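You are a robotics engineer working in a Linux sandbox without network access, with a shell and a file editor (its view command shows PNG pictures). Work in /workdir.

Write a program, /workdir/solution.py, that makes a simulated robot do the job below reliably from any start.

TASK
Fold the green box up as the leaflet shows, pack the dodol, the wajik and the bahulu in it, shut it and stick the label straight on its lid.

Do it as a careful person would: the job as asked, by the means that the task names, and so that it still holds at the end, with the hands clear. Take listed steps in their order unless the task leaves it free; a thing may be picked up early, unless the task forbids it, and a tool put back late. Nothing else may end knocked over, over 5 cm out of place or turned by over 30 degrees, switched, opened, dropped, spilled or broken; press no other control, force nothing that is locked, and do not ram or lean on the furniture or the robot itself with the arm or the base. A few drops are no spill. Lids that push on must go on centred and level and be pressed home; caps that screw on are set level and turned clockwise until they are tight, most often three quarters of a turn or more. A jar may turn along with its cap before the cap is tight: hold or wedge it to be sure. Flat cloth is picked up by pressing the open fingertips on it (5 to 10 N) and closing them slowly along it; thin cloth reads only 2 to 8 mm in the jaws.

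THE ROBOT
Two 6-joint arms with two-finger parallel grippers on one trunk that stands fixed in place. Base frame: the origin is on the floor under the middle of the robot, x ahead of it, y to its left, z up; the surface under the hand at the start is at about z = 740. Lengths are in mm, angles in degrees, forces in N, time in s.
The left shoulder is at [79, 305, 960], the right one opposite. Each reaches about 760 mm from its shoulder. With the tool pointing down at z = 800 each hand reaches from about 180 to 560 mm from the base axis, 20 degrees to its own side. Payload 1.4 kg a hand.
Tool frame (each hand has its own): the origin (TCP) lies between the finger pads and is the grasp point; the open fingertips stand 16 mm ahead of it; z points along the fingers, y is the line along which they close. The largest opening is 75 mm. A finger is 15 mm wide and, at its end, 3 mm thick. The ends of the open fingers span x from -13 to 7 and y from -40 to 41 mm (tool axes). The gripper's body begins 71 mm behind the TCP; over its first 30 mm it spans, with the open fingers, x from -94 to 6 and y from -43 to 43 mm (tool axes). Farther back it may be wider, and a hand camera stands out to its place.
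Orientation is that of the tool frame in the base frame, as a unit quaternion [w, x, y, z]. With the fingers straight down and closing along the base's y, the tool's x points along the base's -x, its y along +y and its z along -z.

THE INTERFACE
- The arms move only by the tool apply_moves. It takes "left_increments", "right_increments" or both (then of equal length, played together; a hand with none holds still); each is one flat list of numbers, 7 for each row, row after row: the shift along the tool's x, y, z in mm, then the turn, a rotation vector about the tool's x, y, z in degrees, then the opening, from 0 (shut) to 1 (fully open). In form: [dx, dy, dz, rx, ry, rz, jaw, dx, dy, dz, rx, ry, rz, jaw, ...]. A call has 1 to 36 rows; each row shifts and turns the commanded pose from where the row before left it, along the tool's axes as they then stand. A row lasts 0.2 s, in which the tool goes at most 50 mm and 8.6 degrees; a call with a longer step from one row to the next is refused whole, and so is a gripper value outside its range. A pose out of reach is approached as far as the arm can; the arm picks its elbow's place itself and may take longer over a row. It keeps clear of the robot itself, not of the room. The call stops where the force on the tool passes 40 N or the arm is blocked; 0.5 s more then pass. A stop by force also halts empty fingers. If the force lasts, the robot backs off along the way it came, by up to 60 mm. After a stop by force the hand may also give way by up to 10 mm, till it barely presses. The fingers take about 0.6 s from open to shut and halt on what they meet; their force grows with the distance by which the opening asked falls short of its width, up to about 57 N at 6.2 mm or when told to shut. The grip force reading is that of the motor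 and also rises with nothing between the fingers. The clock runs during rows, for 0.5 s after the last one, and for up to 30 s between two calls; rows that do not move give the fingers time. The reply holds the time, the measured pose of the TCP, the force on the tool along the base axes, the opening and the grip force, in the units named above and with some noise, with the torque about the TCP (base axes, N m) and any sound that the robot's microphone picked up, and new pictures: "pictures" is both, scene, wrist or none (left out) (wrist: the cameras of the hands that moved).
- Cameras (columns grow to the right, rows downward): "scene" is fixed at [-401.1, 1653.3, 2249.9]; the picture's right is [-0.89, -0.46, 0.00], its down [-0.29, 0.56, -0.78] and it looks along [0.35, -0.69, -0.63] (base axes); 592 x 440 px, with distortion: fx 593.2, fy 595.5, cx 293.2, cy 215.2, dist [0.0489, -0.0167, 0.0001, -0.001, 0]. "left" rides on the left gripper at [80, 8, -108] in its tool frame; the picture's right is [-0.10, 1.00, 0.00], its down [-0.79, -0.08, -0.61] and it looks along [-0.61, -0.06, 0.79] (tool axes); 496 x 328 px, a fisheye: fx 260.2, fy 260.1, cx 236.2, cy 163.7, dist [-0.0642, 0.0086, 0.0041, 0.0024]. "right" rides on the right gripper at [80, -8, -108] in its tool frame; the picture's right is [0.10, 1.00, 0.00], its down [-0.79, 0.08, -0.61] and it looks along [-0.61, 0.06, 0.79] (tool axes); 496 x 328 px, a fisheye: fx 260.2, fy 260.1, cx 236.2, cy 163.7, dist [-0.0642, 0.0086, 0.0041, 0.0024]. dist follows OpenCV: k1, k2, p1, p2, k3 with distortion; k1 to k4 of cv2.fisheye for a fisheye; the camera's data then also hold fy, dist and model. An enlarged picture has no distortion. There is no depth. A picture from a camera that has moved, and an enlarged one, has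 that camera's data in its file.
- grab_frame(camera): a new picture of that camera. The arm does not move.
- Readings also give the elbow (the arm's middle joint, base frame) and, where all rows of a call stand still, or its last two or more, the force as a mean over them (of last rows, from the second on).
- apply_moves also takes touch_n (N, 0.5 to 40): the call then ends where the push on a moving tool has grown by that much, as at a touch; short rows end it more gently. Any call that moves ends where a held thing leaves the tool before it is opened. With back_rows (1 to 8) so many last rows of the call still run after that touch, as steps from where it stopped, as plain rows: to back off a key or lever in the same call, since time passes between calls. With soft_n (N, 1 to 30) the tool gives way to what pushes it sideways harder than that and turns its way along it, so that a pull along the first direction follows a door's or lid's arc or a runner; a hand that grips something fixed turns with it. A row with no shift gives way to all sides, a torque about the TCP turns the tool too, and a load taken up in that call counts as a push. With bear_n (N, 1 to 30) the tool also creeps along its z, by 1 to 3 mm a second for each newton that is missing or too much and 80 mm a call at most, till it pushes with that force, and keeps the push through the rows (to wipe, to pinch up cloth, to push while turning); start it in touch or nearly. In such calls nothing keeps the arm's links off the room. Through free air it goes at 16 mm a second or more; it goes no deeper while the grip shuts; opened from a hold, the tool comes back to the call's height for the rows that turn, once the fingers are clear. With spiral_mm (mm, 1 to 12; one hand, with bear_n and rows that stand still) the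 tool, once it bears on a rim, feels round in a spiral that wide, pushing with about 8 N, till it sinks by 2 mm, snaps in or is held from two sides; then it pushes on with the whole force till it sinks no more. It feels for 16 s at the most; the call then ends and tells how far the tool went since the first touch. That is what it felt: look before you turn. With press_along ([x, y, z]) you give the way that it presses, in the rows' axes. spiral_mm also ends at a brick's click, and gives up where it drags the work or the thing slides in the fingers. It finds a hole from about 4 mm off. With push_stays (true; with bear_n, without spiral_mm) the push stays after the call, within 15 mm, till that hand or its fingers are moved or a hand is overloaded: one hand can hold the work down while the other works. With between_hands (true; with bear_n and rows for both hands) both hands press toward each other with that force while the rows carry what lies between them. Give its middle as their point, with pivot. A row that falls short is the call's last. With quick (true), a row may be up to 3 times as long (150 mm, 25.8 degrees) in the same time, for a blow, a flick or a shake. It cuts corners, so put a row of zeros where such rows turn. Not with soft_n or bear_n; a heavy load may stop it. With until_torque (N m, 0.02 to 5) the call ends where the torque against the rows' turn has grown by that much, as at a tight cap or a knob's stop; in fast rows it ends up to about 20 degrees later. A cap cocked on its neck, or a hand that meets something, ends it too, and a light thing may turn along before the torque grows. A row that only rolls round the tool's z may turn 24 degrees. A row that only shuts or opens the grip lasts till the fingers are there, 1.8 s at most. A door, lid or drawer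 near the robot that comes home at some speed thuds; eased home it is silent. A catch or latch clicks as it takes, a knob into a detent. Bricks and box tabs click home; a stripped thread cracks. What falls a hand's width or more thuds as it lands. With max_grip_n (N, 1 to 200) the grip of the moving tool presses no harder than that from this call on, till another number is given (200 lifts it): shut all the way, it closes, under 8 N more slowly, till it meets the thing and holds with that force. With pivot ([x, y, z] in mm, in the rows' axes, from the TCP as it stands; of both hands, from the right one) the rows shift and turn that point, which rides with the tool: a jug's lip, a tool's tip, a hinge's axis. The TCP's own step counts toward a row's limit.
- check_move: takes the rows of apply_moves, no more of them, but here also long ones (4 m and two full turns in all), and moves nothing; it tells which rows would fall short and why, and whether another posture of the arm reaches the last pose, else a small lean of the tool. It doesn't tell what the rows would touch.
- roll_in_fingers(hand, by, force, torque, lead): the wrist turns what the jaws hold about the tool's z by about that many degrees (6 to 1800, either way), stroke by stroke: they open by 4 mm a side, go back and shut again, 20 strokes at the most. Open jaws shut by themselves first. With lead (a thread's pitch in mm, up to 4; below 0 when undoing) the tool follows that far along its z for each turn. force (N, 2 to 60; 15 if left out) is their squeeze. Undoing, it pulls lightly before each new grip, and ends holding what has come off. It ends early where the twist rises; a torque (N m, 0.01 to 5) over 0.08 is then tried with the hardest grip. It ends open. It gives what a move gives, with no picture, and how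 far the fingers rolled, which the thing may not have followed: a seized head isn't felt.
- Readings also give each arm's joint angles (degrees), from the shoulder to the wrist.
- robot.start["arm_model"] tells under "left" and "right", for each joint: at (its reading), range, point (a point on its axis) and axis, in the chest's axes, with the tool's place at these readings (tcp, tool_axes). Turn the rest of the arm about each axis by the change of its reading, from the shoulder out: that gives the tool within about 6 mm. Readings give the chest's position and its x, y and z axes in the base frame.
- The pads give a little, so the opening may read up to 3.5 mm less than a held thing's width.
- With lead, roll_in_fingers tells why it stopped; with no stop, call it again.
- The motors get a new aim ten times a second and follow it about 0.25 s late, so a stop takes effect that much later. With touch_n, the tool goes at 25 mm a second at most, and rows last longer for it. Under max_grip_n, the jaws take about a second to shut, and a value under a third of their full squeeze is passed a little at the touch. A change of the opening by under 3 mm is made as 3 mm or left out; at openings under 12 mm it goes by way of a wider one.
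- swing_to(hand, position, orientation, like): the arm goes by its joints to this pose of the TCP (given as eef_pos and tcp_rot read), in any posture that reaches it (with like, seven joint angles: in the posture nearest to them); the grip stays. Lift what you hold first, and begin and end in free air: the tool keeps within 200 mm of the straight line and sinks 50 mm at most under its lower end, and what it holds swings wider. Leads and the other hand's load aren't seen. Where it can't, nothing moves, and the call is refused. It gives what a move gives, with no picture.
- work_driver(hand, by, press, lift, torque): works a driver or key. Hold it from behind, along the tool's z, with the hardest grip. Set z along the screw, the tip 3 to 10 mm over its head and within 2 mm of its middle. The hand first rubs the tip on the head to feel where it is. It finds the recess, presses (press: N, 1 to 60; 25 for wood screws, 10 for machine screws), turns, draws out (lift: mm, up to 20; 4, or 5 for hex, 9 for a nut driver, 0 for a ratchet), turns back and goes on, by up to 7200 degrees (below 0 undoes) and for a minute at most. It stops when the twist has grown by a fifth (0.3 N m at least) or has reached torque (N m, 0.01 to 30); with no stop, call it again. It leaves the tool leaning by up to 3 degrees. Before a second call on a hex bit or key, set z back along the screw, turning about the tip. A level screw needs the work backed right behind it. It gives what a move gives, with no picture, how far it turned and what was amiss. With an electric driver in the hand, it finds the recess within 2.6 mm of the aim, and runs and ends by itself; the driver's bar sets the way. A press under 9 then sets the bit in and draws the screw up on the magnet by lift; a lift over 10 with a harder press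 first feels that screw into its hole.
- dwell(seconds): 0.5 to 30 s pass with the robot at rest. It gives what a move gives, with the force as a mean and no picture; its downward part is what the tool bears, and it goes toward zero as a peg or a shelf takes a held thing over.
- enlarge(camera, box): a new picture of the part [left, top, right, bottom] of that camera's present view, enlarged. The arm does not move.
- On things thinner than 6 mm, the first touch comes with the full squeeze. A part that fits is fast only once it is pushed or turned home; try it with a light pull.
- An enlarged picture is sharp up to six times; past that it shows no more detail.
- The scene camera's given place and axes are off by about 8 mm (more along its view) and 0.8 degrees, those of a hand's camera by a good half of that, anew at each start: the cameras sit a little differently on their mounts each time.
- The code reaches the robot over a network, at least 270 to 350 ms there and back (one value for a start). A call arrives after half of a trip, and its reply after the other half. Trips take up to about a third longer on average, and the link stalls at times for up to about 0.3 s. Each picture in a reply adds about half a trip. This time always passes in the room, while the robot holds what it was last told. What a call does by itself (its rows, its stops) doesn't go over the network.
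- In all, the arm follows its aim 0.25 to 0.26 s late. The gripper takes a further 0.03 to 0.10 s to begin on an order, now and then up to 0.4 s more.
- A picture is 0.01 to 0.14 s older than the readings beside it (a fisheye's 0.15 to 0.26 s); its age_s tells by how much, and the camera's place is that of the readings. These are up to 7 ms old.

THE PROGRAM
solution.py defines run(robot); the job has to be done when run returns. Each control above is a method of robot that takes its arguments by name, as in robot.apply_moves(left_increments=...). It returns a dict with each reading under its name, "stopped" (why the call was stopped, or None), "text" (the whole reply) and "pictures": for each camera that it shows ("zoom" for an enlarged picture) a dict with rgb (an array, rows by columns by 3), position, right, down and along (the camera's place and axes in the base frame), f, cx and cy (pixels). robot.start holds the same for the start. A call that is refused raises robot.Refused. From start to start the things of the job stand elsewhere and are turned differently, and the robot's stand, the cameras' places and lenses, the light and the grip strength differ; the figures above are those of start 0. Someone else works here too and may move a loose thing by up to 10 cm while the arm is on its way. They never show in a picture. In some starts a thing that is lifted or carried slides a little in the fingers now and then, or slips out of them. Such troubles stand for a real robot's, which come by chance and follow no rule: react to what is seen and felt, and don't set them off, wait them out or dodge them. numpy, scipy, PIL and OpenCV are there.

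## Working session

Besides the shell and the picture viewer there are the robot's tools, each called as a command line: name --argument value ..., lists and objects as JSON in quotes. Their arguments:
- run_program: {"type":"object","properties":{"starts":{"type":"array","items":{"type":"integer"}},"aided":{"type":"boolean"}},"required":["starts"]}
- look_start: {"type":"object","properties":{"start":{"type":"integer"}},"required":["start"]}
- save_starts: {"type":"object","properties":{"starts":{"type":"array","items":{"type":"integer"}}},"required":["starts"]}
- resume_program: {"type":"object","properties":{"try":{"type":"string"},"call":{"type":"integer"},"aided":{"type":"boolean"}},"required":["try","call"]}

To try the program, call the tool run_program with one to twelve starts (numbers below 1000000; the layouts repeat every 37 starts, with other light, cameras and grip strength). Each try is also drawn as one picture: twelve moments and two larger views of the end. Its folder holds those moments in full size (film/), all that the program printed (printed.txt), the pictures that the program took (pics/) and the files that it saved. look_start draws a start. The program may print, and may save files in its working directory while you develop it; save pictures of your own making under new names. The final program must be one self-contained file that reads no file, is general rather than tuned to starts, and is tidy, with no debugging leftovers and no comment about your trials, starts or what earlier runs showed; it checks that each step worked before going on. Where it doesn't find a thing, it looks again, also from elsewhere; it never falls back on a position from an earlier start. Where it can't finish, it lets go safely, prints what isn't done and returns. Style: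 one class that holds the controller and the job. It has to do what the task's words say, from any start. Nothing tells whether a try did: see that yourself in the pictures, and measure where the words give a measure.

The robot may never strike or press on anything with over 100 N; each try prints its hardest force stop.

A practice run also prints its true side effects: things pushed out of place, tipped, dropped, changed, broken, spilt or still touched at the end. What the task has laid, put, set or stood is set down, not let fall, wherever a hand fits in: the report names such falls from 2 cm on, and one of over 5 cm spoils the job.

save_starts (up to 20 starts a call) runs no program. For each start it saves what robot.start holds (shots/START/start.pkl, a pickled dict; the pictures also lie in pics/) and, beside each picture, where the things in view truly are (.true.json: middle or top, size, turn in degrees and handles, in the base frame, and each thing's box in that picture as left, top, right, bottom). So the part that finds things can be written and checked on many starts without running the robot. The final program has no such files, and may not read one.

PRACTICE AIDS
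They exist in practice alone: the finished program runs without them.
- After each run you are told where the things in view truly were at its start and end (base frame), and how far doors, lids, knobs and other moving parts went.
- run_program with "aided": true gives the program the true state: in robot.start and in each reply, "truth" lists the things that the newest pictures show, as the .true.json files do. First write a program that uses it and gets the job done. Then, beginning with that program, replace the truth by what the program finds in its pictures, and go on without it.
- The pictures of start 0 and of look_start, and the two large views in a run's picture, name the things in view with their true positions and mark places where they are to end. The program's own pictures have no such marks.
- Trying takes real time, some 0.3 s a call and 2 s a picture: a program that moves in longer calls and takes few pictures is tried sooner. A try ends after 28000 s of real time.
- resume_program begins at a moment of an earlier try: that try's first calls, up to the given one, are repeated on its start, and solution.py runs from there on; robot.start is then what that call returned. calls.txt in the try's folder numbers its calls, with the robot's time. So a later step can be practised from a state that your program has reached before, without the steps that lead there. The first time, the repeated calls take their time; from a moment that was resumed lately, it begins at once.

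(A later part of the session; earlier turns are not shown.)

```bash
cd /workdir; cat src/40_fold.py src/60_work.py
```

```text
    # ---------------------------------------------------------------- folding

    @staticmethod
    def set_by(rest, angle, seconds=0):
        """Where a crease rests after it has been held at an angle."""
        slack = YIELD * np.exp(-seconds / CREEP)
        return min(rest, SET_SHARE * (angle + slack)) if angle < -slack else max(rest, SET_SHARE * (angle - slack))

    def moment(self, name, angle, rest=None):
        """The moment (N mm) that holds a crease at an angle."""
        return CREASE * self.panels[name].length * (angle - self.set_by(self.angles[name] if rest is None else rest, angle))

    def flap_angle(self, name):
        return self.angles[name] + (self.angles[name.replace("inner", "top")] if "inner" in name else 0)

    @staticmethod
    def flap_at(name, angle):
        """The crease angles that turn a flap. An inner wall turns about two creases."""
        top = angle ** 3 / 180 ** 2 / 2
        return {name: angle - top, name.replace("inner", "top"): top} if "inner" in name else {name: angle}

    def ears(self, name):
        return [child for child, panel in self.panels.items() if panel.parent == name and "ear" in child]

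    def kin(self, name):
        """The panels that fingers may touch when they take a flap."""
        return [name, self.panels[name].parent, *self.ears(name)]

    def lever_step(self, name, top):
        """One finger presses on a flat flap's crease, the other takes its edge, and the hand tips it up."""
        panel, (length, spots) = self.panels[name], FLAPS[name]
        spot, flip, lean = choices(spots, (1, -1), (0, 8, -8))
        crease, x = panel.hinge + panel.axis * spot[:, None] + Z * HALF_CARD, panel.axis * flip[:, None]
        turns = aimed(-Z * cos(lean[:, None]) + x * sin(lean[:, None]), x)
        outward = np.sign(turns[:, :, 1] @ panel.way)
        rest = max(self.flap_angle(name), 0)
        depth = length * sin(rest)

        def on(angle, along, up=0, jaw=None, share=1.0, **more):
            heel = along * (np.exp(1j * np.radians(angle)) if along > 0 else 1)
            span = length * np.exp(1j * np.radians(angle)) - heel
            jaw = jaw or np.sqrt(abs(span) ** 2 - depth ** 2)
            tilt = np.degrees(np.angle(span) - np.arcsin(depth / abs(span))) - 3
            at = np.c_[-6.3 * np.sign(lean), -outward * jaw / 2, 0 * lean]
            goal = placed(spin(panel.axis, tilt) @ turns, crease + panel.way * heel.real + Z * (heel.imag + up), at)
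            return to(goal, jaw=jaw, at=at * (1, share, 1), angles={name: angle}, **more)

        start, share = length * cos(rest) + 6.5 - OPEN, self.random.uniform(0.5, 0.75)
        lift = [on(rest + top * t, min(start + 2.5, -3) * (1 - t)) for t in np.linspace(0, 1, 7)[1:]]
        step = self.step(
            "lever " + name, self.lever, abs(lean) / 1.5, self.kin(name),
            above=[on(rest, start, 50, OPEN)], near=[on(rest, start, 9, OPEN)],
            press=[on(rest, start, 0, OPEN, 0.2, force=-3 * Z, rows=2), to(rows=2),
                   on(rest, start, 0, OPEN, share, force=-LEVER_PRESS * Z, rows=2), on(rest, start + 2.5, share=share, rows=4)],
            lift=lift, leave=[on(rest + top, -6, 0, OPEN, force=0 * Z, rows=2), on(rest + top / 2, -8, 8, OPEN), on(rest + 8, start, 60, OPEN)])
        step.phases["lift"] = [dict(way, jaw=0) for way in [dict(step.phases["press"][-1], rows=2), *lift]]
        step.seconds = 10 * (top < 40)
        step.after, step.disturbs = {name: self.set_by(rest, rest + top, step.seconds)}, self.ears(name)
        return step

    def lever(self, job):
        self.begin(job)
        self.play(job, "near")
        self.settle(job.hand)
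        self.play(job, "press", max_grip_n=200)
        self.play(job, "lift", max_grip_n=self.random.uniform(9, 12.5))
        if job.step.seconds:
            self.wait(job.step.seconds)
        self.play(job, "leave", max_grip_n=200)

    def pinch_ways(self, name, spots, leans, angle=90.0, depth=30.0, held=False):
        """Waypoints that close a hand on a raised flap and stand it at an angle; the grip on it; the costs."""
        panel, rest = self.panels[name], self.flap_angle(name)
        length = FLAPS[name][0]
        spot, flip, lean = choices(spots, (1, -1), leans)
        x = panel.axis * flip[:, None]
        turns = aimed(-panel.way * cos(lean[:, None]) + x * sin(lean[:, None]), x)
        outward = -np.sign(turns[:, 2, 1])
        frame = self.folded(self.flap_at(name, angle))[name]

        def at_edge(a, deep, jaw, clear=0, **more):
            edge = carry(self.folded(self.flap_at(name, a))[name], panel.hinge + panel.way * length + panel.axis * spot[:, None])
            at = np.c_[-6.3 * np.sign(lean), outward * (jaw / 2 - clear), 0 * lean]
            goal = placed(frame[:3, :3] @ turns, edge - frame[:3, :3] @ panel.way * deep, at)
            low = 2 - goal[:, 2, 3] + abs(goal[:, 2, 1]) * jaw / 2 + abs(goal[:, 2, 0]) * 6.3
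            return to(goal @ shift(np.outer(np.maximum(low, 0) / goal[:, 2, 2].clip(max=-0.3), Z)), jaw=jaw,
                      angles=self.flap_at(name, a), **more)

        if rest < angle - 22:
            depth = min(depth, length * sin(rest))
            stages = np.linspace(rest, angle, 2 + int((angle - rest) / 11))[:-1]
            spans = depth / np.tan(np.radians(stages + 90 - angle))
            wide = min(spans[0] + 28, OPEN)
            ways = [at_edge(rest, deep, wide, 12) for deep in (-22, depth)]
            ways += [at_edge(a, depth, min(span + 4, wide - 8), -1.5, force=-PINCH_PRESS * Z, rows=2) for a, span in zip(stages, spans)]
        else:
            slant = depth * np.tan(np.radians(min(rest - angle, 55)))
            ways = [at_edge(rest, deep, 36 + abs(slant), 18 + max(slant, 0)) for deep in (-22, depth)]
        ways += [at_edge(angle, depth, 0, rows=3), to(force=-PINCH_PRESS * Z * (not held), rows=2)]
        return ways, inv(frame) @ ways[-2]["goal"], abs(lean) / 5 + abs(angle - 90) / 8

    def pinch(self, job):
        self.play(job, "pinch", max_grip_n=200)
        if self.width(job.hand) > 4:
            self.await_jaws(job.hand)
        if not 0.8 < self.width(job.hand) < 6 + 7 * ("outer" in job.step.title):
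            raise Snag("the flap is not in the fingers")
        planned = self.arms[job.hand].goal
        off = self.where(job.hand)[:3, 3] - planned[:3, 3]
        job.place, job.slip = shift(off * (1, 1, 0)) @ job.place, shift(planned[2, :3] * off[2])

    def letting_go(self, name, grip, angles):
        frame = self.folded(angles)[name]
        along = frame[:3, :3] @ self.panels[name].way
        return [to(frame @ grip, jaw=0, angles=angles, force=0 * Z), to(jaw=34, rows=2), to(shift(along * 55) @ frame @ grip)]

    def fold_step(self, name, peak, seconds, angle):
        """A hand pinches a raised flap and bends it over, against the table."""
        ways, grip, costs = self.pinch_ways(name, FLAPS[name][1], (0, 15, -15, 30, -30, 42, -42), angle)
        rest = self.set_by(self.flap_angle(name), peak - 15 * ("inner" in name), seconds)

        def at(a):
            angles = self.flap_at(name, a)
            frame = self.folded(angles)[name]
            moment = self.moment(name, angles[name]) * (a > rest)
            hinge = carry(inv(grip), self.panels[name].hinge + self.panels[name].axis * (grip[:, :3, 3] @ self.panels[name].axis)[:, None, None])
            lever = (inv(frame @ grip)[:, :3, :3] @ self.panels[name].way) * -moment / PINCH_PRESS
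            return to(frame @ grip, jaw=0, angles=angles, force=-PINCH_PRESS * Z, at=hinge[:, 0] + lever)

        loose = max(min(angle, rest + 35), rest)
        step = self.step(
            f"fold {name} from {angle} to {peak}", self.fold, costs, self.kin(name), above=ways[:1], pinch=ways[1:],
            over=[at(a) for a in np.linspace(angle, peak, 2 + int((peak - angle) / 14))[1:]],
            back=[at(a) for a in np.linspace(peak, loose, 2 + int((peak - loose) / 20))[1:]],
            leave=self.letting_go(name, grip, self.flap_at(name, loose)))
        step.seconds, step.after = seconds, self.flap_at(name, rest)
        step.disturbs = self.ears(name)
        return step

    def fold(self, job):
        self.begin(job)
        self.pinch(job)
        self.play(job, "over")
        if job.step.seconds:
            self.settle(job.hand, times=1, within=4)
            self.wait(job.step.seconds)
        self.play(job, "back")
        self.play(job, "leave")

    def handles(self):
        """Grips on the standing flaps, by which the box can be slid."""
        steps, flat = [], self.angles["back"] < 70
        for name, cost in (("front", 0), *((h + " inner", 12 * flat) for h in HANDS), ("tuck", 24)):
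            rest = self.flap_angle(name)
            if rest < 13 or self.folded()[self.panels[name].line[-2 - ("inner" in name)]][2, 2] < cos(12):
                continue
            for angle in (56, 64) if rest < 30 or cost else (90, 70) if rest < 70 else (90,):
                ways, grip, costs = self.pinch_ways(name, FLAPS[name][1], (0, 17, -17, 32, -32), angle)
                steps.append(self.step("slide by " + name, self.slide, costs + cost + 14 * (rest < 30), self.kin(name), above=ways[:1],
                                       pinch=ways[1:], leave=self.letting_go(name, grip, self.flap_at(name, angle))))
                steps[-1].after = self.flap_at(name, self.set_by(rest, angle, 6))
        return steps + [self.wall_handle(side) for side in HANDS if self.flap_angle(side + " inner") > 170]

    def wall_handle(self, side):
        y, flip, lean = choices((0, -14, -28), (1, -1), (0, 17, -17, 32, -32))
        x = Y * flip[:, None]
        goals = pose(aimed(-Z * cos(lean[:, None]) + x * sin(lean[:, None]), x), np.c_[0 * y - 95 * SIDE[side], y, 0 * y + 42])
        return self.step(f"slide by {side} outer", self.slide, abs(lean) / 5 + abs(y) / 12, self.side_wall(side),
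                         above=[to(shift(0, 0, 48) @ goals, jaw=36)],
                         pinch=[to(goals), to(jaw=0, rows=3), to(force=-PINCH_PRESS * Z, rows=2)],
                         leave=[to(force=0 * Z), to(jaw=34, rows=2), to(shift(0, 0, 55) @ goals)])

    def side_wall(self, side):
        return [name for name in self.panels if side in name and "wing" not in name]

    def against(self, name, angles, turns, points):
        """Poses in which shut fingers lie against the outer face of a panel, and how far they had to give way."""
        panel, frame = self.panels[name], self.folded(angles)[name]
        goals = pose(turns, carry(frame, points))
        balls, radii = carry(inv(frame) @ goals, self.fingers[:, :3]), self.fingers[:, 3]
        inside = (balls[..., :2] @ panel.normals.T < panel.limits + radii[:, None]).all(-1)
        depth = np.where(inside, balls[..., 2] + radii, 0).max(-1)
        goals = shift(-frame[:3, 2] * depth[:, None]) @ goals
        goals[:, 2, 3] = np.maximum(goals[:, 2, 3], 8)
        return goals, depth

    def push_step(self, name, peak, seconds):
        """Shut fingers push a standing flap over, while the other hand holds the box."""
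        panel, rest = self.panels[name], self.angles[name]
        if "ear" in name:
            radius, spots = 40, (82 * np.sign(panel.outline[0, 1]) * panel.axis[1],)
        else:
            radius, spots = FLAPS[name][0] - 16, FLAPS[name][1]
        turns, tilts = uprights((14, 28, 40, 50))
        k, spot, follow = choices(range(len(turns)), spots, (0, 0.4, 0.8) if "ear" in name else (0,))
        axis = self.folded()[name][:3, :3] @ panel.axis
        points = (panel.hinge + panel.way * radius + panel.axis * spot[:, None]) * (1, 1, 0)
        after = self.set_by(rest, peak, seconds)
        depths = []

        def at(a, clear=0, up=0, share=None):
            goals, depth = self.against(name, {name: a}, spin(axis, follow * (a - peak)) @ turns[k], points)
            normal = self.folded({name: a})[name][:3, 2]
            depths.append(depth)
            force = self.moment(name, a) if share is None else self.moment(name, peak) * share
            return to(shift(-unit(normal * (1, 1, 0.01)) * clear) @ goals @ shift(0, 0, -up), jaw=0, angles={name: a}, force=normal * force / radius)

        start, angles = [at(rest, 18, 55), at(rest, 14)], np.linspace(rest, peak, 10)
        over = [at(a) for a in angles]
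        step = self.step(
            "push " + name, self.push, tilts[k] / 5 + np.max(depths, 0) / 3, (name,), True, above=start[:1],
            over=start[1:] + over,
            leave=[at(after + (peak - after) * t, share=t) for t in (0.66, 0.33, 0)] + [at(after - 4, 8, share=0), at(after - 4, 8, 65, 0)])
        step.holds, step.after = dict(over=seconds), {name: after}
        return step

    def back_step(self, meet):
        """Shut fingers push the back wall over from behind. Until they meet it at an angle, the hand brushes the lid along."""
        panel, rest, peak = self.panels["back"], self.angles["back"], 146
        turns, tilts = uprights((14, 26, 38))
        k, spot = choices(range(len(turns)), (0, 32, -32, 64, -64))
        points = panel.hinge * Y + 48 * Y + X * spot[:, None]
        after, meet = self.set_by(rest, peak, WALL_TIME), max(meet, rest)

        def at(a, share):
            angles = {"back": a, "lid": self.angles["lid"] + max(a - 115, 0) / 6}
            force = self.folded(angles)["back"][:3, 2] * self.moment("back", peak) * share / 48
            return to(self.against("back", angles, turns[k], points)[0], jaw=0, angles=angles, force=force)

        first = at(meet, 0)["goal"]
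        balls, radii = self.hand_balls("left", first, 0), self.radii[:len(self.hand)]
        behind = np.minimum(balls[..., 2] / np.tan(np.radians(rest)), 168 * cos(rest) + 58 * max(cos(rest + self.angles["tuck"]), 0))
        clear = shift(np.outer((FLOOR_Y + behind + (radii + 14) / sin(rest) - balls[..., 1]).max(1), Y)) @ first
        above = to(shift(0, 45 * cos(rest), 45) @ clear, jaw=0, force=0 * Z)
        step = self.step(
            "push back", self.push, tilts[k] / 8 + abs(spot) / 16, ("back", "lid"), True, above=[above],
            over=[to(clear)] + [at(a, (a - 55) / (peak - 55)) for a in np.linspace(meet, peak, 5)],
            leave=[at(a, (a - after) / (peak - after)) for a in np.linspace(peak, meet, 3)[1:]]
            + [to(clear, force=0 * Z, angles={}), dict(above, angles={})])
        step.holds, step.after, step.disturbs = dict(over=WALL_TIME), {"back": after}, ["lid", *self.ears("back")]
        return step

    def push(self, job):
        self.begin(job)
        self.hold(job)
        self.bend(job)

    def linked(self, name, grip, angles, rests, press=0.0):
        """A waypoint for a hand that holds a panel and bends the parallel creases that lead to it."""
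        frames, axis = self.folded(angles), self.panels[name].axis
        rests.update({k: self.set_by(rest, angles[k]) for k, rest in rests.items()})
        hinges = np.array([carry(frames[k], self.panels[k].hinge) for k in rests])
        moments = np.array([self.moment(k, angles[k], rest) for k, rest in rests.items()])
        levers, goal = np.cross(axis, hinges[-1] - hinges), frames[name] @ grip
        force = np.linalg.solve(levers.T @ levers + 150 * np.eye(3), levers.T @ (moments - moments[-1]) - 150 * press * Z)
        point = hinges[-1] + np.cross(force, axis) * moments[-1] / max(force @ force, 4) + axis * (goal[:, :3, 3] @ axis)[:, None]
        return to(goal, jaw=0, angles=angles, force=force, at=carry(inv(goal), point[:, None])[:, 0])

    def lift_step(self, slope, peak, last):
        """A hand takes the tuck and draws lid and back wall up by it, like one taut strut."""
        back, lid = self.angles["back"], self.angles["lid"]
        slope = max(slope, back + lid + self.angles["tuck"] - 10)
        ways, grip, costs = self.pinch_ways("tuck", (0, 28, -28, 52, -52), (0, 14, -14, 28, -28, 40, -40), slope - back - lid, 34, True)

        def at(a, pull):
            angles = {"back": a, "lid": lid + (a - back) / 11 * (pull > 1)}
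            angles["tuck"] = np.interp(a, (back, back + 45, peak), (slope, slope + 14, last)) - a - angles["lid"]
            frame = self.folded(angles)["lid"][:3, :3]
            force = frame @ (0, pull * min(a / 60, 1), self.moment("back", a) / 200 * (pull > 1) + 0.2)
            return to(self.folded(angles)["tuck"] @ grip, jaw=0, angles=angles, force=force)

        rest = self.set_by(back, peak)
        leave = [at(a, 1) for a in np.linspace(peak, rest + 8, 4)[1:]]
        step = self.step("lift the lid", self.bend_by_pinch, costs, ("tuck",), True, above=ways[:1], pinch=ways[1:],
                         over=[at(a, 2.5) for a in np.linspace(back, peak, 10)[1:]],
                         leave=leave + self.letting_go("tuck", grip, leave[-1]["angles"]))
        step.holds, step.after, step.disturbs = dict(over=0), {"back": rest - 12}, ["lid", "tuck", *self.ears("back")]
        return step

    def bend_by_pinch(self, job):
        self.begin(job)
        self.hold(job)
        self.pinch(job)
        self.bend(job)

    def raise_step(self, side, slope):
        """A hand pinches an inner wall and stands its outer wall up."""
        name, outer = side + " inner", side + " outer"
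        ways, grip, costs = self.pinch_ways(name, (0, 22, -22), (0, 15, -15, 28, -28, 40, -40))
        fold = self.flap_angle(name)

        def at(a, top):
            return {outer: a, **self.flap_at(name, top - a)}

        rests = {k: self.angles[k] for k in (outer, name)}
        over = [self.linked(name, grip, at(92 * t, 90 + (slope - 90) * t), rests, PINCH_PRESS) for t in np.linspace(0, 1, 8)[1:]]
        rest = self.set_by(0, 92, 4)
        step = self.step(
            "raise " + side, self.bend_by_pinch, costs + (120 - slope) / 3, (name,), True, above=ways[:1], pinch=ways[1:],
            over=over, leave=self.letting_go(name, grip, at(rest + 4, min(rest + fold, slope))))
        step.holds, step.after = dict(over=4), {outer: rest}
        return step

    def roll_step(self, side, deep):
        """One finger rolls the inner wall in, the other backs the outer wall, and both squeeze the tabs home."""
        name, outer = side + " inner", side + " outer"
        panel, fold, start = self.panels[name], self.flap_angle(name), self.angles[outer]
        spot, flip, lean, tilt = choices((0, 9, 18), (1, -1), (0, 14, -14, 24, -24, 34, -34), (25, 15))
        spot = -spot * panel.axis[1]
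        x = panel.axis * flip[:, None]
        turns = aimed(-Z * cos(lean[:, None]) + x * sin(lean[:, None]), x)
        inward = -np.sign(turns[:, :, 1] @ panel.way)

        def at(a, bent, radius, jaw, share, force, clear=0, up=0, **more):
            angles = {outer: a, **self.flap_at(name, bent)}
            frame = self.folded(angles)[name]
            point = carry(frame, (panel.hinge + panel.way * radius + panel.axis * spot[:, None]) * (1, 1, 0))
            tip = np.c_[-6.3 * np.sign(lean), inward * (jaw / 2 + 2.7 * (a + bent < 170)), 0 * lean]
            goal = placed(spin(panel.axis, -tilt * share) @ turns, point + panel.way * clear + Z * up, tip)
            return to(goal, jaw=jaw, angles=angles, at=tip, force=frame[:3, 2] * force * 0.4 * (1 if jaw > 50 else Z), **more)

        step = self.step(
            "roll " + side, self.roll, abs(lean) / 4 + abs(spot) / 7 + (25 - tilt) / 3, self.side_wall(side), True,
            above=[at(start, fold, 38, 66, 1, 0, 14, 45)],
            over=[at(start, fold, 38, 66, 1, 0, 14), at((start + 80) / 2, fold + 8, 38, 66, 1, 1.5), at(80, max(fold + 16, 60), 38, 66, 1, 2.5),
                  at(85, max(fold + 20, 80), 38, 66, 1, 4), at(88, 100, 38, 66, 1, 5)],
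            down=[at(90, 104, 38, 46, 1, 5, rows=3), at(90, 120, 38, 43, 0.6, 5, rows=2), at(90, 136, 40, 37, 0.3, 5, rows=2),
                  at(90, 152, 40, 28, 0, 5, rows=2), at(90, 166, (40 + deep) / 2, 20, 0, 4, rows=2), at(90, 174, deep, 14, 0, 2, rows=2)],
            squeeze=[at(90, 180, deep, 10, 0, 0), to(jaw=0, force=-4 * Z, rows=4)],
            leave=[to(jaw=30, force=0 * Z, rows=2), at(90, 180, deep, 30, 0, 0, -10, 75)])
        step.after = {outer: 90, **self.flap_at(name, 180)}
        step.mishaps = [{outer: a, side + " top": top, name: 92} for a, top in ((57, 12), (75, 30))]
        return step

    def roll(self, job):
        self.begin(job)
        self.hold(job)
        for phase in ("over", "down", "squeeze", "leave"):
            self.play(job, phase, max_grip_n=200)
        self.end(job)

    def flap_steps(self, name, enough, peak=0, seconds=0):
        """The steps, each with its rank, that bring a flap nearer to standing."""
        angle = self.flap_angle(name)
        if angle > enough:
            return []
        if angle < 13:
            return [(rank, self.lever_step, name, top) for rank, top in ((2, 48), (4, 38), (12, 28))]
        if angle < 38:
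            return [(rank, self.fold_step, name, top, seconds * (top == peak), start)
                    for rank, start, top in ((0, 56, peak), (0.5, 56, 95), (2, 66, peak), (2.5, 66, 100), (9, 84, 95))]
        return [(0, self.fold_step, name, peak, seconds, start) for start in (90, 72)] + [(1, self.push_step, name, peak, seconds)]

    def side_steps(self, side):
        """The steps, each with its rank, that bring a side wall on once its ears are in."""
        if self.angles[side + " outer"] > 40:
            return [(rank, self.roll_step, side, deep) for rank, deep in ((0, 48), (1, 36)) if self.flap_angle(side + " inner") < 170]
        return self.flap_steps(side + " inner", 35, 112) or [(0, self.raise_step, side, slope) for slope in (120, 100)]

    def folding_steps(self):
        """The steps that can come next, each with its rank. There are none once the tray stands."""
        a, steps = self.angles, []
        flat = [side for side in HANDS if a[side + " outer"] < 20]
        if a["back"] < 13:
            steps = [step for name in ("left inner", "right inner", "tuck") for step in self.flap_steps(name, 13)]
            steps += self.flap_steps("front", 78, 142, WALL_TIME)
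        if len(flat) == 2:
            if not steps and a["back"] < 32:
                steps = [(0, self.lift_step, 56, 120, 116), (1, self.lift_step, 56, 113, 104), (3, self.lift_step, 64, 113, 104)]
            if not steps and a["back"] < 78:
                steps = [(0, self.back_step, 104), (3, self.back_step, 117)]
            steps = steps or self.flap_steps("front", 76, 142, WALL_TIME)
        ears = [[f"{side} {end} ear" for end in ("back", "front") if a[f"{side} {end} ear"] < 57] for side in flat]
        steps = steps or [(rank, self.push_step, names[0], peak, 10) for names in ears if names for rank, peak in ((0, 126), (1, 112))]
        begun = [side for side in HANDS if 35 < self.flap_angle(side + " inner") < 170 and side not in flat]
        steps = steps or [step for side in begun or HANDS for step in self.side_steps(side)]
        return [(rank, make(*args)) for rank, make, *args in steps]

    def advance(self, steps, move=False):
        """Does the best of some steps that can be done. Where there is no good one, or if told to, it moves the box."""
        ranked = sorted(((rank + 3 * self.failures.get(step.title, 0), step) for rank, step in steps), key=lambda s: s[0])

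        def first(steps):
            return next(filter(None, (self.arrange(step, self.box) for step in steps if not move)), None)

        safe = self.box_room(self.box[None])[0, -2:].min() > -20
        job = (safe and first(step for rank, step in ranked if rank < 10) or self.shift_for([step for rank, step in steps if rank < 10])
               or first(step for rank, step in ranked))
        if not job:
            raise Snag("no step can be done with the box where it is")
        before = dict(self.angles)
        try:
            job.step.run(job)
        except Snag as snag:
            self.recover(snag)
        self.inspect(job.hand, job.step.after, job.step.disturbs, job.step.mishaps)
        if hasattr(job, "way"):
            self.failures = {}
        elif all(abs(self.angles[name] - before[name]) < 3 for name in job.step.after):
            self.failures[job.step.title] = self.failures.get(job.step.title, 0) + 1

    def fold_tray(self):
        steps = self.folding_steps()
        if steps:
            self.advance(steps)
        return not steps

    # ---------------------------------------------------------------- the job

    def get_bearings(self):
        """Learns the errors of both arms from the flat blank, and finds the table's edge and the things."""
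        views = [self.prepare(h, self.robot.start["pictures"][h]) for h in HANDS]
        for view in views:
            self.fit_mount(view)
            self.look(view.hand, view)
        for h in HANDS:
            self.park(OTHER[h])
            views += self.calibrate(h, 9)
            colours = np.vstack([view.rgb[::6, ::6].reshape(-1, 3) for view in views if view.hand == h])
            self.arms[h].white = np.median(colours[colours.min(1) > np.percentile(colours.min(1), 60)], 0)
        self.table_edge = self.find_table_edge(views)
        self.note_leaflet()
        for view in views:
            self.notice(view)
            if view.hand == "right" and "label" not in self.things:
                self.note_label(view)
        self.seek_label()
        for name in SWEETS:
            if name not in self.things:
                self.seek(name)
        self.note_leaflet()

    def note_leaflet(self):
        """Keeps the arms from the back of the table, where the leaflet stands, except where things are known to lie."""
        back = max(self.table_edge + 460, carry(self.box, self.edges.points)[:, 0].max())
        ys = [place[1, 3] for _, place in self.things.values() if place[0, 3] > back - 110]
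        left, right = min([y - 85 for y in ys if y > 0] + [600]), max([y + 85 for y in ys if y < 0] + [-600])
        self.obstacles["leaflet"] = (planar(back, 0, 0) @ pose(spin(Y, 20)), np.array([0, right, 0]), np.array([200, left, 300]))

    def persist(self, lack, one_try, tries):
        """Repeats a stage until it finds that it is done."""
        for _ in range(tries):
            try:
                if one_try():
                    return
            except Snag as snag:
                self.recover(snag)
                self.inspect("left", {})
        raise Snag(lack)

    def work(self):
        try:
            self.get_bearings()
            self.persist("the box is not folded", self.fold_tray, 75)
            for name in SWEETS:
                self.persist(f"the {name} is not packed", lambda: self.pack(name), 12)
            self.persist("the lid is not shut", self.shut_lid, 20)
            self.persist("the label is not on the lid", self.stick_label, 5)
            self.persist("the lid has not stayed shut", self.shut_lid, 3)
            print("done")
        except Snag as snag:
            print("not done:", snag)
        for h in HANDS:
            with suppress(Snag):
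                self.arms[h].load = 0
                self.travel(h, shift(0, 0, 60) @ self.arms[h].goal, OPEN)
                self.park(h)
```

```bash
cd /workdir; cat feas.py; cat dr.sh; cat dry.py; cat sim/tr.py; cat sim/s1.py; cat sim/lg.sh
```

```text
"""feas.py state 'step expr' [quick]: where a step can be done"""
import sys, builtins; args = sys.argv[1:]; sys.argv = sys.argv[:1]
exec(open('/workdir/dry.py').read().split("if __name__")[0]); P = builtins.print
exec(''.join(l for l in open('/workdir/sim/tr.py') if l.startswith('pre')))
def state(p, angles):
    for name, v in angles.items():
        name = name.replace('_', ' ')
        for m in [name] if name in p.angles else ['left ' + name, 'right ' + name]: p.angles[m] = v
def fmap(p, step, xs=(300, 380, 460), ys=(0, 120), yaws=range(-180, 180, 30)):
    t = time.time(); P(step.title, 'free variants', {h: int((step.gaps[h] > 0).sum()) for h in HANDS}, 'of', len(step.goals), 'best gap %.0f' % step.gaps['left'].max(), 'holders', len(p.holders(step).goals) if step.held else '')
    P('   x    y ', *['%4d' % w for w in yaws])
    for x in xs:
        for y in ys:
            row = []
            for w in yaws:
                j = p.arrange(step, planar(x, y, w)); row.append('%s%3d' % (j.hand[0], j.cost) if j else '   -' if any(p.variants(step, h, planar(x, y, w), 0, 12) for h in HANDS) else '   .')
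            P('%4d %4d ' % (x, y), *row)
    P('cpu %.0f' % (time.time() - t))
if __name__ == '__main__':
    p = load(9); p.obstacles = {}; state(p, eval(args[0]))
    for e in args[1:]: fmap(p, eval(e))
#!/bin/bash
# dr.sh "starts" from stop
cd /workdir; python3 -c "print(*$1,sep='\n')" | xargs -P2 -I{} timeout ${T:-240} python3 dry.py "[{}]" $2 $3 > v/dry.txt 2>&1; sort -n v/dry.txt
import glob, pickle, sys, time, os, json, re, traceback
os.environ['OPENBLAS_NUM_THREADS']='1'
exec(''.join(open(f).read() for f in sorted(glob.glob('/workdir/src/[0-8]*.py'))))
np.set_printoptions(precision=0, suppress=True, linewidth=200)
EDGE={9:144,22:224,21:189,8:193,19:223}
class Dry(Packer):
    """Kinematics only."""
    def send(s, orders, **o): s.clock += .2*max(map(len,orders.values()))+.9
    def wait(s, t): s.clock += t
    def joints(s, h): return s.arms[h].q if hasattr(s.arms[h],'q') else Packer.joints(s,h)
    def width(s, h): return 46 if s.arms[h].load else max(s.arms[h].jaw, 2)
    def settle(s,*a,**k): s.clock += 1.5
    def adjust(s): pass
    def shoot(s, h): s.clock += .6; return SimpleNamespace(hand=h,q=s.arms[h].q,found={k:v[1] for k,v in s.things.items()})
    def look(s,*a,**k): return None
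    def slipped(s,*a): return 0*Z
    def seek(s, name): s.clock += 5; return
    def seek_label(s): s.clock += 5
    def await_jaws(s, h): s.clock += 1
    def view_inside(s): s.clock += 5
    def persist(s, lack, f, n):
        if 'dodol' in lack or 'not shut' in lack: pickle.dump(s.__dict__|dict(get_bearings=None), open(f'/workdir/sim/out/dry{s.n}_{lack.split()[1]}.pkl','wb'))
        if lack.split()[1] == STOP: raise Snag('stop')
        if s.skip and s.skip not in lack: return
        s.skip=None; Packer.persist(s, lack, f, n)
    def label_on_lid(s, m): return shift(m) if s.log[-1].startswith('lay') else None
    def begin(s, job):
        t=job.step.title
        s.log.append('>%d,%d,%d'%tuple(np.r_[job.way[-1,:2,3],heading(job.way[-1])]) if hasattr(job,'way') else re.sub(r' from.*','',t).replace('left ','l').replace('right ','r').replace('lever ','L').replace('fold ','F').replace('push ','P').replace(' the ','').replace(' ','').replace('wing','w').replace('inner','i').replace('front','f').replace('back','b').replace('ear','e').replace('tuck','t'))
        Packer.begin(s, job); s.ok=True
    def nudge(s, job):
        Packer.nudge(s, job); s.log.append('nudge')
    def recover(s, e):
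        if sum(x[0]=='!' for x in s.log)>6: raise RuntimeError('stuck')
        s.log.append('!'+str(e).split()[-1]); s.ok=False; Packer.recover(s,e)
    def inspect(s, h, after, *more):
        s.clock += 3
        if s.ok:
            s.angles.update(after)
            if s.log[-1]=='liftlid': s.angles['tuck']=28
            if any('outer' in k and v>85 for k,v in after.items()): s.angles.update({k:90 for k in s.angles if 'ear' in k and k.split()[0] in list(after)[0]},front=88,back=87)
            if len(s.log)>1 and s.log[-1]=='makeroom':
                for k,v in s.packed.items(): s.packed[k]=planar(np.sign(v[0,3])*54,3,0,3)
            if 'ear' not in s.log[-1] and s.log[-1][0] in '>F': s.box_places.append(s.box_places[-1]+s.random.normal(0,1,3)*(6,6,2))
        s.ok=False
def load(n, seed=0):
    st=pickle.load(open(f'/workdir/shots/{n}/start.pkl','rb')); p=Dry(SimpleNamespace(start=st)); p.log=[]; p.clock=95; p.ok=False; p.random=np.random.default_rng(seed)
    T={t['name']:t for f in glob.glob(f'/workdir/shots/{n}/pics/*.true.json') for t in json.load(open(f))['things']}
    p.box_places=[np.r_[T['green box']['centre'][:2],T['green box']['yaw']]]
    for i,k in enumerate(SWEETS): t=T.get(k,dict(centre=[300+110*i,480],yaw=40*i)); p.note(k,planar(*t['centre'][:2],t['yaw']))
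    t=T.get('label',dict(centre=[400,-380],yaw=-90)); L=planar(*t['centre'][:2],t['yaw']); p.note('label',L@shift(0,0,75)); p.note('feeder',L@shift(0,44,0))
    floor=carry(p.box,np.c_[p.panels['floor'].outline,np.zeros(4)])[:,0].min()
    p.table_edge=EDGE.get(n,min(floor-25,260,min(v[1][0,3] for v in p.things.values())-60))
    p.note_leaflet()
    p.get_bearings=lambda:None; p.T=T; p.n=n; p.skip=None
    return p
def again(n, stage):
    p=Dry.__new__(Dry); p.__dict__.update(pickle.load(open(f'/workdir/sim/out/dry{n}_{stage}.pkl','rb'))); p.get_bearings=lambda:None; p.skip=stage; p.log=[]; p.clock=0; p.note_leaflet(); return p
FROM, STOP = (sys.argv[2:]+['-','-'])[:2]
def print(*a, **k): p.log.append(' '.join(map(str,a))) if 'again' not in a[0] else 0
if __name__=='__main__':
  for n in eval(sys.argv[1]):
    p=load(n%37,n) if FROM=='-' else again(n,FROM); t=time.time(); b=p.box_places[0]
    try: p.work()
    except RuntimeError: p.log.append(str({k:round(v) for k,v in p.angles.items() if v})+str(p.box_places[-1]))
    except Exception: p.log.append(traceback.format_exc()[-400:])
    sys.stdout.write(f"{n} {b} edge {p.table_edge:.0f} | {len(p.log)} steps {sum(x[0]=='>' for x in p.log)} slides {p.clock:.0f}s cpu {time.time()-t:.0f} | {re.sub(r'(( [^ ]+){1,4}?)\1{2,}',r'\1 ...',' '+' '.join(p.log))}\n"); sys.stdout.flush()
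"""Harness for single-step trials: from tr import *; p, r = fresh(start, angles, place)"""
import sys, os, time, pickle, traceback
os.environ['OPENBLAS_NUM_THREADS'] = '1'; sys.path.insert(0, '/workdir/sim'); import sim
from sim import *
d = '/workdir/sim/out/run_start9_' + os.environ.get('TAG', 't'); os.makedirs(d, exist_ok=True); os.chdir(d); open('prog.py', 'w').write(open('/workdir/solution.py').read()); sys.path.insert(0, d)
import prog
pre2 = dict(front=82); pre3 = dict(pre2, tuck=22); pre4 = dict(pre3, back=63, tuck=28); pre5 = dict(pre4, back=85); pre6 = dict(pre5, front_ear=70, back_ear=70)
pre6b = dict(pre6, inner=38, top=8); pre7 = dict(pre6, outer=90, top=90, inner=90, front=88, back=88, front_ear=90, back_ear=90); pre8 = dict(pre7, wing=86); pre9 = dict(pre8, tuck=52)
def fresh(n, angles, place, seed=0, clear=True):
    state, r, calls = pickle.load(open(f'/workdir/sim/out/run_start{n}/ck0.pkl', 'rb')); p = prog.Dev(r)
    p.__dict__.update({a: b for a, b in state.items() if a not in ('robot', 'panels', 'edges', 'hand', 'fingers', 'radii', 'rim')}); p.robot.n = calls; p.random = np.random.default_rng(seed)
    r.film = True; r.log = prog.OUT
    for name, v in angles.items():
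        name = name.replace('_', ' ')
        for m in [name] if name in p.angles else ['left ' + name, 'right ' + name]: p.angles[m] = v; i = r.cn.index(m); r.d.qpos[r.ca[i]] = np.radians(v); r.rest[i] = v; p.unsure[m] = 3.
    for h in HANDS: p.park(h)
    def setb(body, P): a = r.m.jnt_qposadr[r.m.body(body).jntadr[0]]; r.d.qpos[a:a + 3] = P[:3, 3] / 1e3; r.d.qpos[a + 3:a + 7] = Rotation.from_matrix(P[:3, :3]).as_quat()[[3, 0, 1, 2]]
    r.setb = setb if False else None
    P = planar(*place, 740.05); setb('floor', inv(p.offset) @ P)
    if clear:
        for i, k in enumerate(prog.SWEETS): setb(k, planar(300 + 100 * i, 800, 0, 749.1)); p.note(k, None)
    r.d.qvel[:] = 0; mj.mj_forward(r.m, r.d); r.idle(1); p.box_places.append(np.array(place, float)); p.touched = True; p.adjust(); p.wait(.5); p.inspect('left', {})
    return p, r
def do(p, step, move=False):
    job = p.arrange(step, p.box)
    if not job: return None
    b0 = prog.true_place(p); ok = 'ok'
    try: job.step.run(job)
    except prog.Snag as e: ok = str(e)[:30]; p.recover(e)
    p.wait(.5); return job, ok, prog.true_place(p) - b0
def keep(r): pickle.dump(r.frames, open('frames.pkl', 'wb'))
def resume(n, k, tag=''):
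    state, r, calls = pickle.load(open(f'/workdir/sim/out/run_start{n}{tag}/ck{k}.pkl', 'rb')); p = prog.Dev(r)
    p.__dict__.update({a: b for a, b in state.items() if a not in ('robot', 'panels', 'edges', 'hand', 'fingers', 'radii', 'rim')}); p.robot.n = calls; r.film = True; r.log = prog.OUT
    return p, r
def show(views, name='/workdir/v/f.png', cols=3):
    ims = [np.uint8(v.rgb * (0.6 + 0.4 * v.free[..., None])) for v in views if v is not None]
    while len(ims) % cols: ims.append(ims[0] * 0)
    cv2.imwrite(name, np.vstack([np.hstack(ims[i:i + cols]) for i in range(0, len(ims), cols)])[..., ::-1])
from tr import *
p, r = fresh(9, dict(pre7, lid=-66), eval(sys.argv[1]))
for i, k in enumerate(prog.SWEETS):
    a = r.m.jnt_qposadr[r.m.body(k).jntadr[0]]; P = inv(p.offset) @ p.box @ planar((i - 1) * 54, 3, 0, 12.3); r.d.qpos[a:a + 3] = P[:3, 3] / 1e3; r.d.qpos[a + 3:a + 7] = Rotation.from_matrix(P[:3, :3]).as_quat()[[3, 0, 1, 2]]; p.note(k, p.box @ planar((i - 1) * 54, 3, 0, 0))
for i in range(5):
    try:
        if p.shut_lid(): break
    except Exception: print(traceback.format_exc()[-200:])
    print({k: (round(p.angles[k]), round(p.now(k))) for k in ('lid', 'tuck', 'left wing', 'right wing')})
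keep(r)
sed -E 's/ (fw|bw|l[fboiw][a-z]{0,2}|r[a-z]{1,3}|llw)=(88|89|90|87|86|91)\.[0-9]//g' /workdir/sim/out/run_start9_$1/out.txt | grep -v '  look' | cut -c1-210 | tail -${2:-24}
```

```bash
cd /workdir; cat ex/x2.py; cat ex/dev.py; cat ex/res.py; cat mk.sh st.sh ck.sh
```

```text
import glob
def _begin(s, job):
    c = vars(s).setdefault('count', {}); key = job.step.title
    if key.split()[0] in ('roll', 'raise', 'shut', 'lid', 'back'): c[key] = c.get(key, 0) + 1
    g = job.step.goals[job.index, 0]
    say(f"=== {job.step.title} by {job.hand} t={s.reply['t']} cost {job.cost:.0f} along {g[:3, 2] * 10} box {s.box_places[-1]}", 'to %s' % np.r_[job.way[-1, :2, 3], heading(job.way[-1])] if hasattr(job, 'way') else ''); Packer.begin(s, job)
def _play(s, job, phase, **o):
    Packer.play(s, job, phase, **o); s.state(phase, job.hand, *([job.holder.hand] if job.holding else []))
    if re.search(SNAP, job.step.title + ':' + phase): zoom(s, s.where(job.hand)[:3, 3], job.step.title + ':' + phase)
def zoom(s, point, tag='', half=46):
    if SIM(s): return
    c = s.robot.start['pictures']['scene']; u, v = np.clip(project(c, carry(inv(camera_pose(c)), point)), 50, (540, 390))
    r = s.robot.enlarge(camera='scene', box=[int(u - half), int(v - half * .75), int(u + half), int(v + half * .75)])
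    im = cv2.resize(r['pictures']['zoom']['rgb'][..., ::-1], (400, 300), interpolation=cv2.INTER_AREA); cv2.putText(im, f'{s.robot.n} {tag}', (4, 14), 0, .45, (0, 255, 255), 1); cv2.imwrite(f'z{s.robot.n:04d}.png', im)
Dev.begin, Dev.play = _begin, _play
SNAP = '^(roll|raise|lid back|back wall|peel|lay|shut|push .* ear).*:(over|down|squeeze|leave|on|pinch|off|tuck|home|lift)'
def _recover(s, e): say('SNAG', e); Packer.recover(s, e)
Dev.recover = _recover
def print(*a): pass
def SIM(p): return 'err' in vars(p.robot.r)
def _fit_mount(p, view):
    if not SIM(p): return Packer.fit_mount(p, view)
    h = view.hand; a = p.arms[h]
    a.mean[12:18] = a.learnt[12:18] = p.robot.r.err[h][12:18] + p.random.normal(0, 1, 6) * np.repeat((.08, .5), 3); a.weight[12:18, 12:18] = np.diag(np.repeat((.1, .6), 3) ** -2.)
Dev.fit_mount = _fit_mount
def true_pose_of(p, name, z=TABLE):
    t = p.robot.truth[name]; return vars(p).get('offset', np.eye(4)) @ planar(*t['centre'][:2], t['yaw'], z)
def report_things(p):
    for name, (far, place) in [*p.things.items(), *((k, (0, p.box @ v)) for k, v in p.packed.items())]:
        key = {'feeder': 'label feeder'}.get(name, name)
        if key in p.robot.truth:
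            d = inv(true_pose_of(p, key)) @ place; say(f'   thing {name} far {far:.0f} at {place[:2, 3]} {heading(place):.0f} off {d[:2, 3]} {wrap(2 * heading(d)) / 2:.1f}')
def start_up(p):
    p.get_bearings(); t = p.robot.truth['green box']; p.offset = p.box @ inv(planar(*t['centre'][:2], t['yaw']))
    say('edge', p.table_edge, 'offset', p.offset[:2, 3], heading(p.offset), 't', p.reply['t']); report_things(p)
def checkpoint(p, k):
    if SIM(p):
        v, p.views = p.views, []; log = p.robot.r.__dict__.pop('log', None)
        pickle.dump((p.__dict__ | dict(robot=None), p.robot.r, p.robot.n), open(f'ck{k}.pkl', 'wb')); p.views = v; p.robot.r.log = log
    else: pickle.dump((p.__dict__ | dict(robot=None, views=[]), p.robot.start, p.robot.truth, p.robot.n), open(f'ck{k}_call{p.robot.n}.pkl', 'wb')); p.dump()
def true_place(s):
    M = true_pose_of(s, 'green box'); return np.r_[M[:2, 3], heading(M)]
def _inspect(s, h, after, *more):
    ok = Packer.inspect(s, h, after, *more); off = wrap(s.box_places[-1] - true_place(s))
    bad = {n: (round(s.angles[n]), round(s.now(n))) for n in list(s.panels)[1:] if 'top' not in n and abs(s.flap_angle(n) - s.now(n) - (s.now(n.replace('inner', 'top')) if 'inner' in n else 0)) > 9}
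    if norm(off * (1, 1, 3)) > 12: bad['place'] = off
    if bad or not ok: say('   INSPECT', ok, bad)
    if bad: s.cheat(); s.unsure = dict.fromkeys(s.unsure, 2.); s.box_places.append(true_place(s)); s.adjust(); s.touched = True; s.look(h)
    return ok
Dev.inspect = _inspect
def _persist(s, lack, one_try, tries):
    def f():
        s.k = vars(s).get('k', 0) + 1; checkpoint(s, s.k); say(f'steps {s.k} {lack}')
        if s.reply['t'] > LIMIT or s.k > STEPS or max([0, *vars(s).get('count', {}).values()]) > REPEAT: raise Over
        try: return one_try()
        except (Snag, Over): raise
        except Exception: say(traceback.format_exc()); s.errors = vars(s).get('errors', 0) + 1; raise Snag('error') if s.errors < 3 else Over
    Packer.persist(s, lack, f, tries)
Dev.persist = _persist
def stages(p):
    p.persist('fold', p.fold_tray, 75); say('TRAY DONE')
    for name in SWEETS: p.persist(name, lambda: p.pack(name), 12); report_things(p)
    p.persist('shut', p.shut_lid, 20); p.persist('label', p.stick_label, 5); say('ALL DONE')
def experiment(p, first=0):
    if not first: start_up(p); checkpoint(p, 0)
    try: stages(p)
    except (Over, Snag) as e: say('END', repr(e))
    p.state('end')
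LIMIT, STEPS, REPEAT = 1900, 99, 3

import os, pickle, re, time, traceback
np.set_printoptions(precision=1, suppress=True, linewidth=220)
START = int(re.findall(r'start(\d+)', os.getcwd() + 'start0')[0])
OUT = open('out.txt', 'w', buffering=1)
def short(k): return ''.join(w[0] for w in k.split()) if ' ' in k else k
def say(*a): __import__('builtins').print(*a, file=OUT)
class Spy:
    def __init__(s, robot):
        s.r, s.start, s.n, s.truth, s.Refused = robot, robot.start, 0, {}, robot.Refused
        s.note(robot.start)
    def note(s, r):
        s.fresh = {t['name']: t for t in r.get('truth', [])}; s.truth.update(s.fresh)
        for k, v in r.items():
            if ('sound' in k or 'heard' in k or 'micro' in k): say('   SOUND', k, v)
            if 'out of reach' in k: say('   STOPPED', k, v)
        for l in r.get('text', '').split('\n'):
            if re.search('click|thud|sound|hear|microph|crack', l): say('   TEXT', l[:200])
        if r.get('stopped'): say('   STOPPED', r['stopped'])
        return r
    def __getattr__(s, k):
        f = getattr(s.r, k)
        def g(**kw): s.n += 1; return s.note(f(**kw))
        return g
class Dev(Packer):
    def __init__(s, robot):
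        s.views = []; super().__init__(Spy(robot))
    def now(s, n): return s.robot.truth.get('green box ' + {'front': 'front wall', 'back': 'back wall', 'tuck': 'tuck flap'}.get(n, n.replace('inner', 'inner wall').replace('outer', 'outer wall').replace('top', 'wall top').replace('wing', 'lid wing')), {}).get('now', 0.0)
    def cheat(s):
        for n in list(s.panels)[1:]: s.angles[n] = s.now(n)
    def state(s, tag, *hs):
        o = f"[{s.robot.n}] {tag} t={s.reply['t']}"
        B = s.box
        for h in hs:
            M = s.where(h); o += f" | {h[0]} tip{carry(inv(B), M[:3, 3])} err{(M[:3, 3] - s.arms[h].goal[:3, 3]) @ B[:3, :3]} F{s.reply[h + '_wrist_force'] @ B[:3, :3]} w{s.width(h)}"
        tr = s.robot.fresh.values()
        say(o, *[f"B{t['centre'][0]:.0f},{t['centre'][1]:.0f},{t['centre'][2]:.0f},{t['yaw']:.0f},{t['tilt']}" for t in tr if t['name'] == 'green box'],
            *[''.join(w[0] for w in t['name'].split()[2:]) + '=%.1f' % t['now'] for t in sorted(tr, key=lambda t: t['name']) if 'now' in t and abs(t['now']) > .5])
    def look(s, h, view=None, guesses=({},)):
        view = view or s.shoot(h); t = time.time(); n = len(s.box_places)
        a0, u0, b0 = dict(s.angles), dict(s.unsure), s.box_places[-1:]; f = super().look(h, view, guesses)
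        s.views.append(dict(h=h, n=s.robot.n, reply={k: v for k, v in s.reply.items() if k not in ('pictures', 'text')}, camera=view.camera, q=view.q, truth=dict(s.robot.truth), angles=a0, unsure=u0, guesses=guesses, learnt={k: s.arms[k].learnt for k in HANDS}, box=b0, balls=view.balls, fit=f and dict(eye=f.eye, normal=f.normal, pull=f.pull), place=len(s.box_places) - 1))
        say(f"  look {h} [{s.robot.n}]", 'NONE' if f is None else f"hits {f.hits} {f.share:.2f} misfit {s.looks[-1].misfit:.0f} place {s.box_places[-1]} {'NEW' * (len(s.box_places) > n)} " + ' '.join(f'{short(k)}={v:.0f}({s.now(k):.0f})~{f.doubt[k]:.1f}' for k, v in f.angles.items() if abs(v - s.now(k)) > 3 or k in guesses[0]), f'{time.time() - t:.1f}s')
        return f
    def dump(s):
        pickle.dump(dict(views=s.views, start={k: v for k, v in s.robot.start.items()}, learnt={h: s.arms[h].learnt for h in HANDS}), open('log.pkl', 'wb'))
def run(robot):
    p = Dev(robot)
    try: experiment(p)
    except Exception: say(traceback.format_exc())
    p.dump()
def _begin(s, job):
    g = job.step.goals[job.index, 0]
    say(f"=== {job.step.title} by {job.hand} t={s.reply['t']} cost {job.cost:.0f} along {g[:3, 2] * 10} box {s.box_places[-1]}", 'to %s' % np.r_[job.way[-1, :2, 3], heading(job.way[-1])] if hasattr(job, 'way') else ''); Packer.begin(s, job)
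def _play(s, job, phase, scale=1.0, **o):
    Packer.play(s, job, phase, scale, **o); s.state(f'{phase} x{scale:.2f}', job.hand, *([job.holder.hand] if job.holder else []))
Dev.begin, Dev.play = _begin, _play
def _recover(s, e): say('SNAG', e); Packer.recover(s, e)
Dev.recover = _recover
def print(*a): pass
def resumed(robot, path):
    state, start, truth, n = pickle.load(open(path, 'rb'))
    p = Dev.__new__(Dev); p.__dict__.update(state); p.robot = Spy(robot); p.robot.start, p.robot.n = start, n; p.robot.truth = {**truth, **p.robot.truth}
    return p
#!/bin/bash
# mk.sh [experiment]: builds solution.py
cd /workdir
if [ -z "$1" ]; then cat src/*.py > solution.py; elif [ $1 = x2 ]; then cat src/[0-8]*.py ex/dev.py ex/x2.py ex/res.py > solution.py; else cat src/[0-8]*.py ex/dev.py ex/x2.py ex/res.py ex/$1.py > solution.py; fi
python3 -m pyflakes solution.py 2>/dev/null; python3 -c "import ast;ast.parse(open('solution.py').read())"
#!/bin/bash
# st.sh start steps: a short stand-in run of solution.py
cd /workdir; cp solution.py /tmp/keep.py; echo "STEPS = ${2:-3}" >> solution.py; timeout 400 python3 sim/go.py $1; cp /tmp/keep.py solution.py
grep -v '  look' sim/out/run_start$1/out.txt | cut -c1-150 | tail -${3:-6}
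#!/bin/bash
# fresh ck0 for some starts
cd /workdir; cp solution.py /tmp/keep.py; echo "STEPS = 1
def experiment(p, first=0): start_up(p); checkpoint(p, 0)" >> solution.py
for n in "$@"; do python3 sim/go.py $n & [ $(jobs -r | wc -l) -ge 2 ] && wait -n; done; wait; cp /tmp/keep.py solution.py
```

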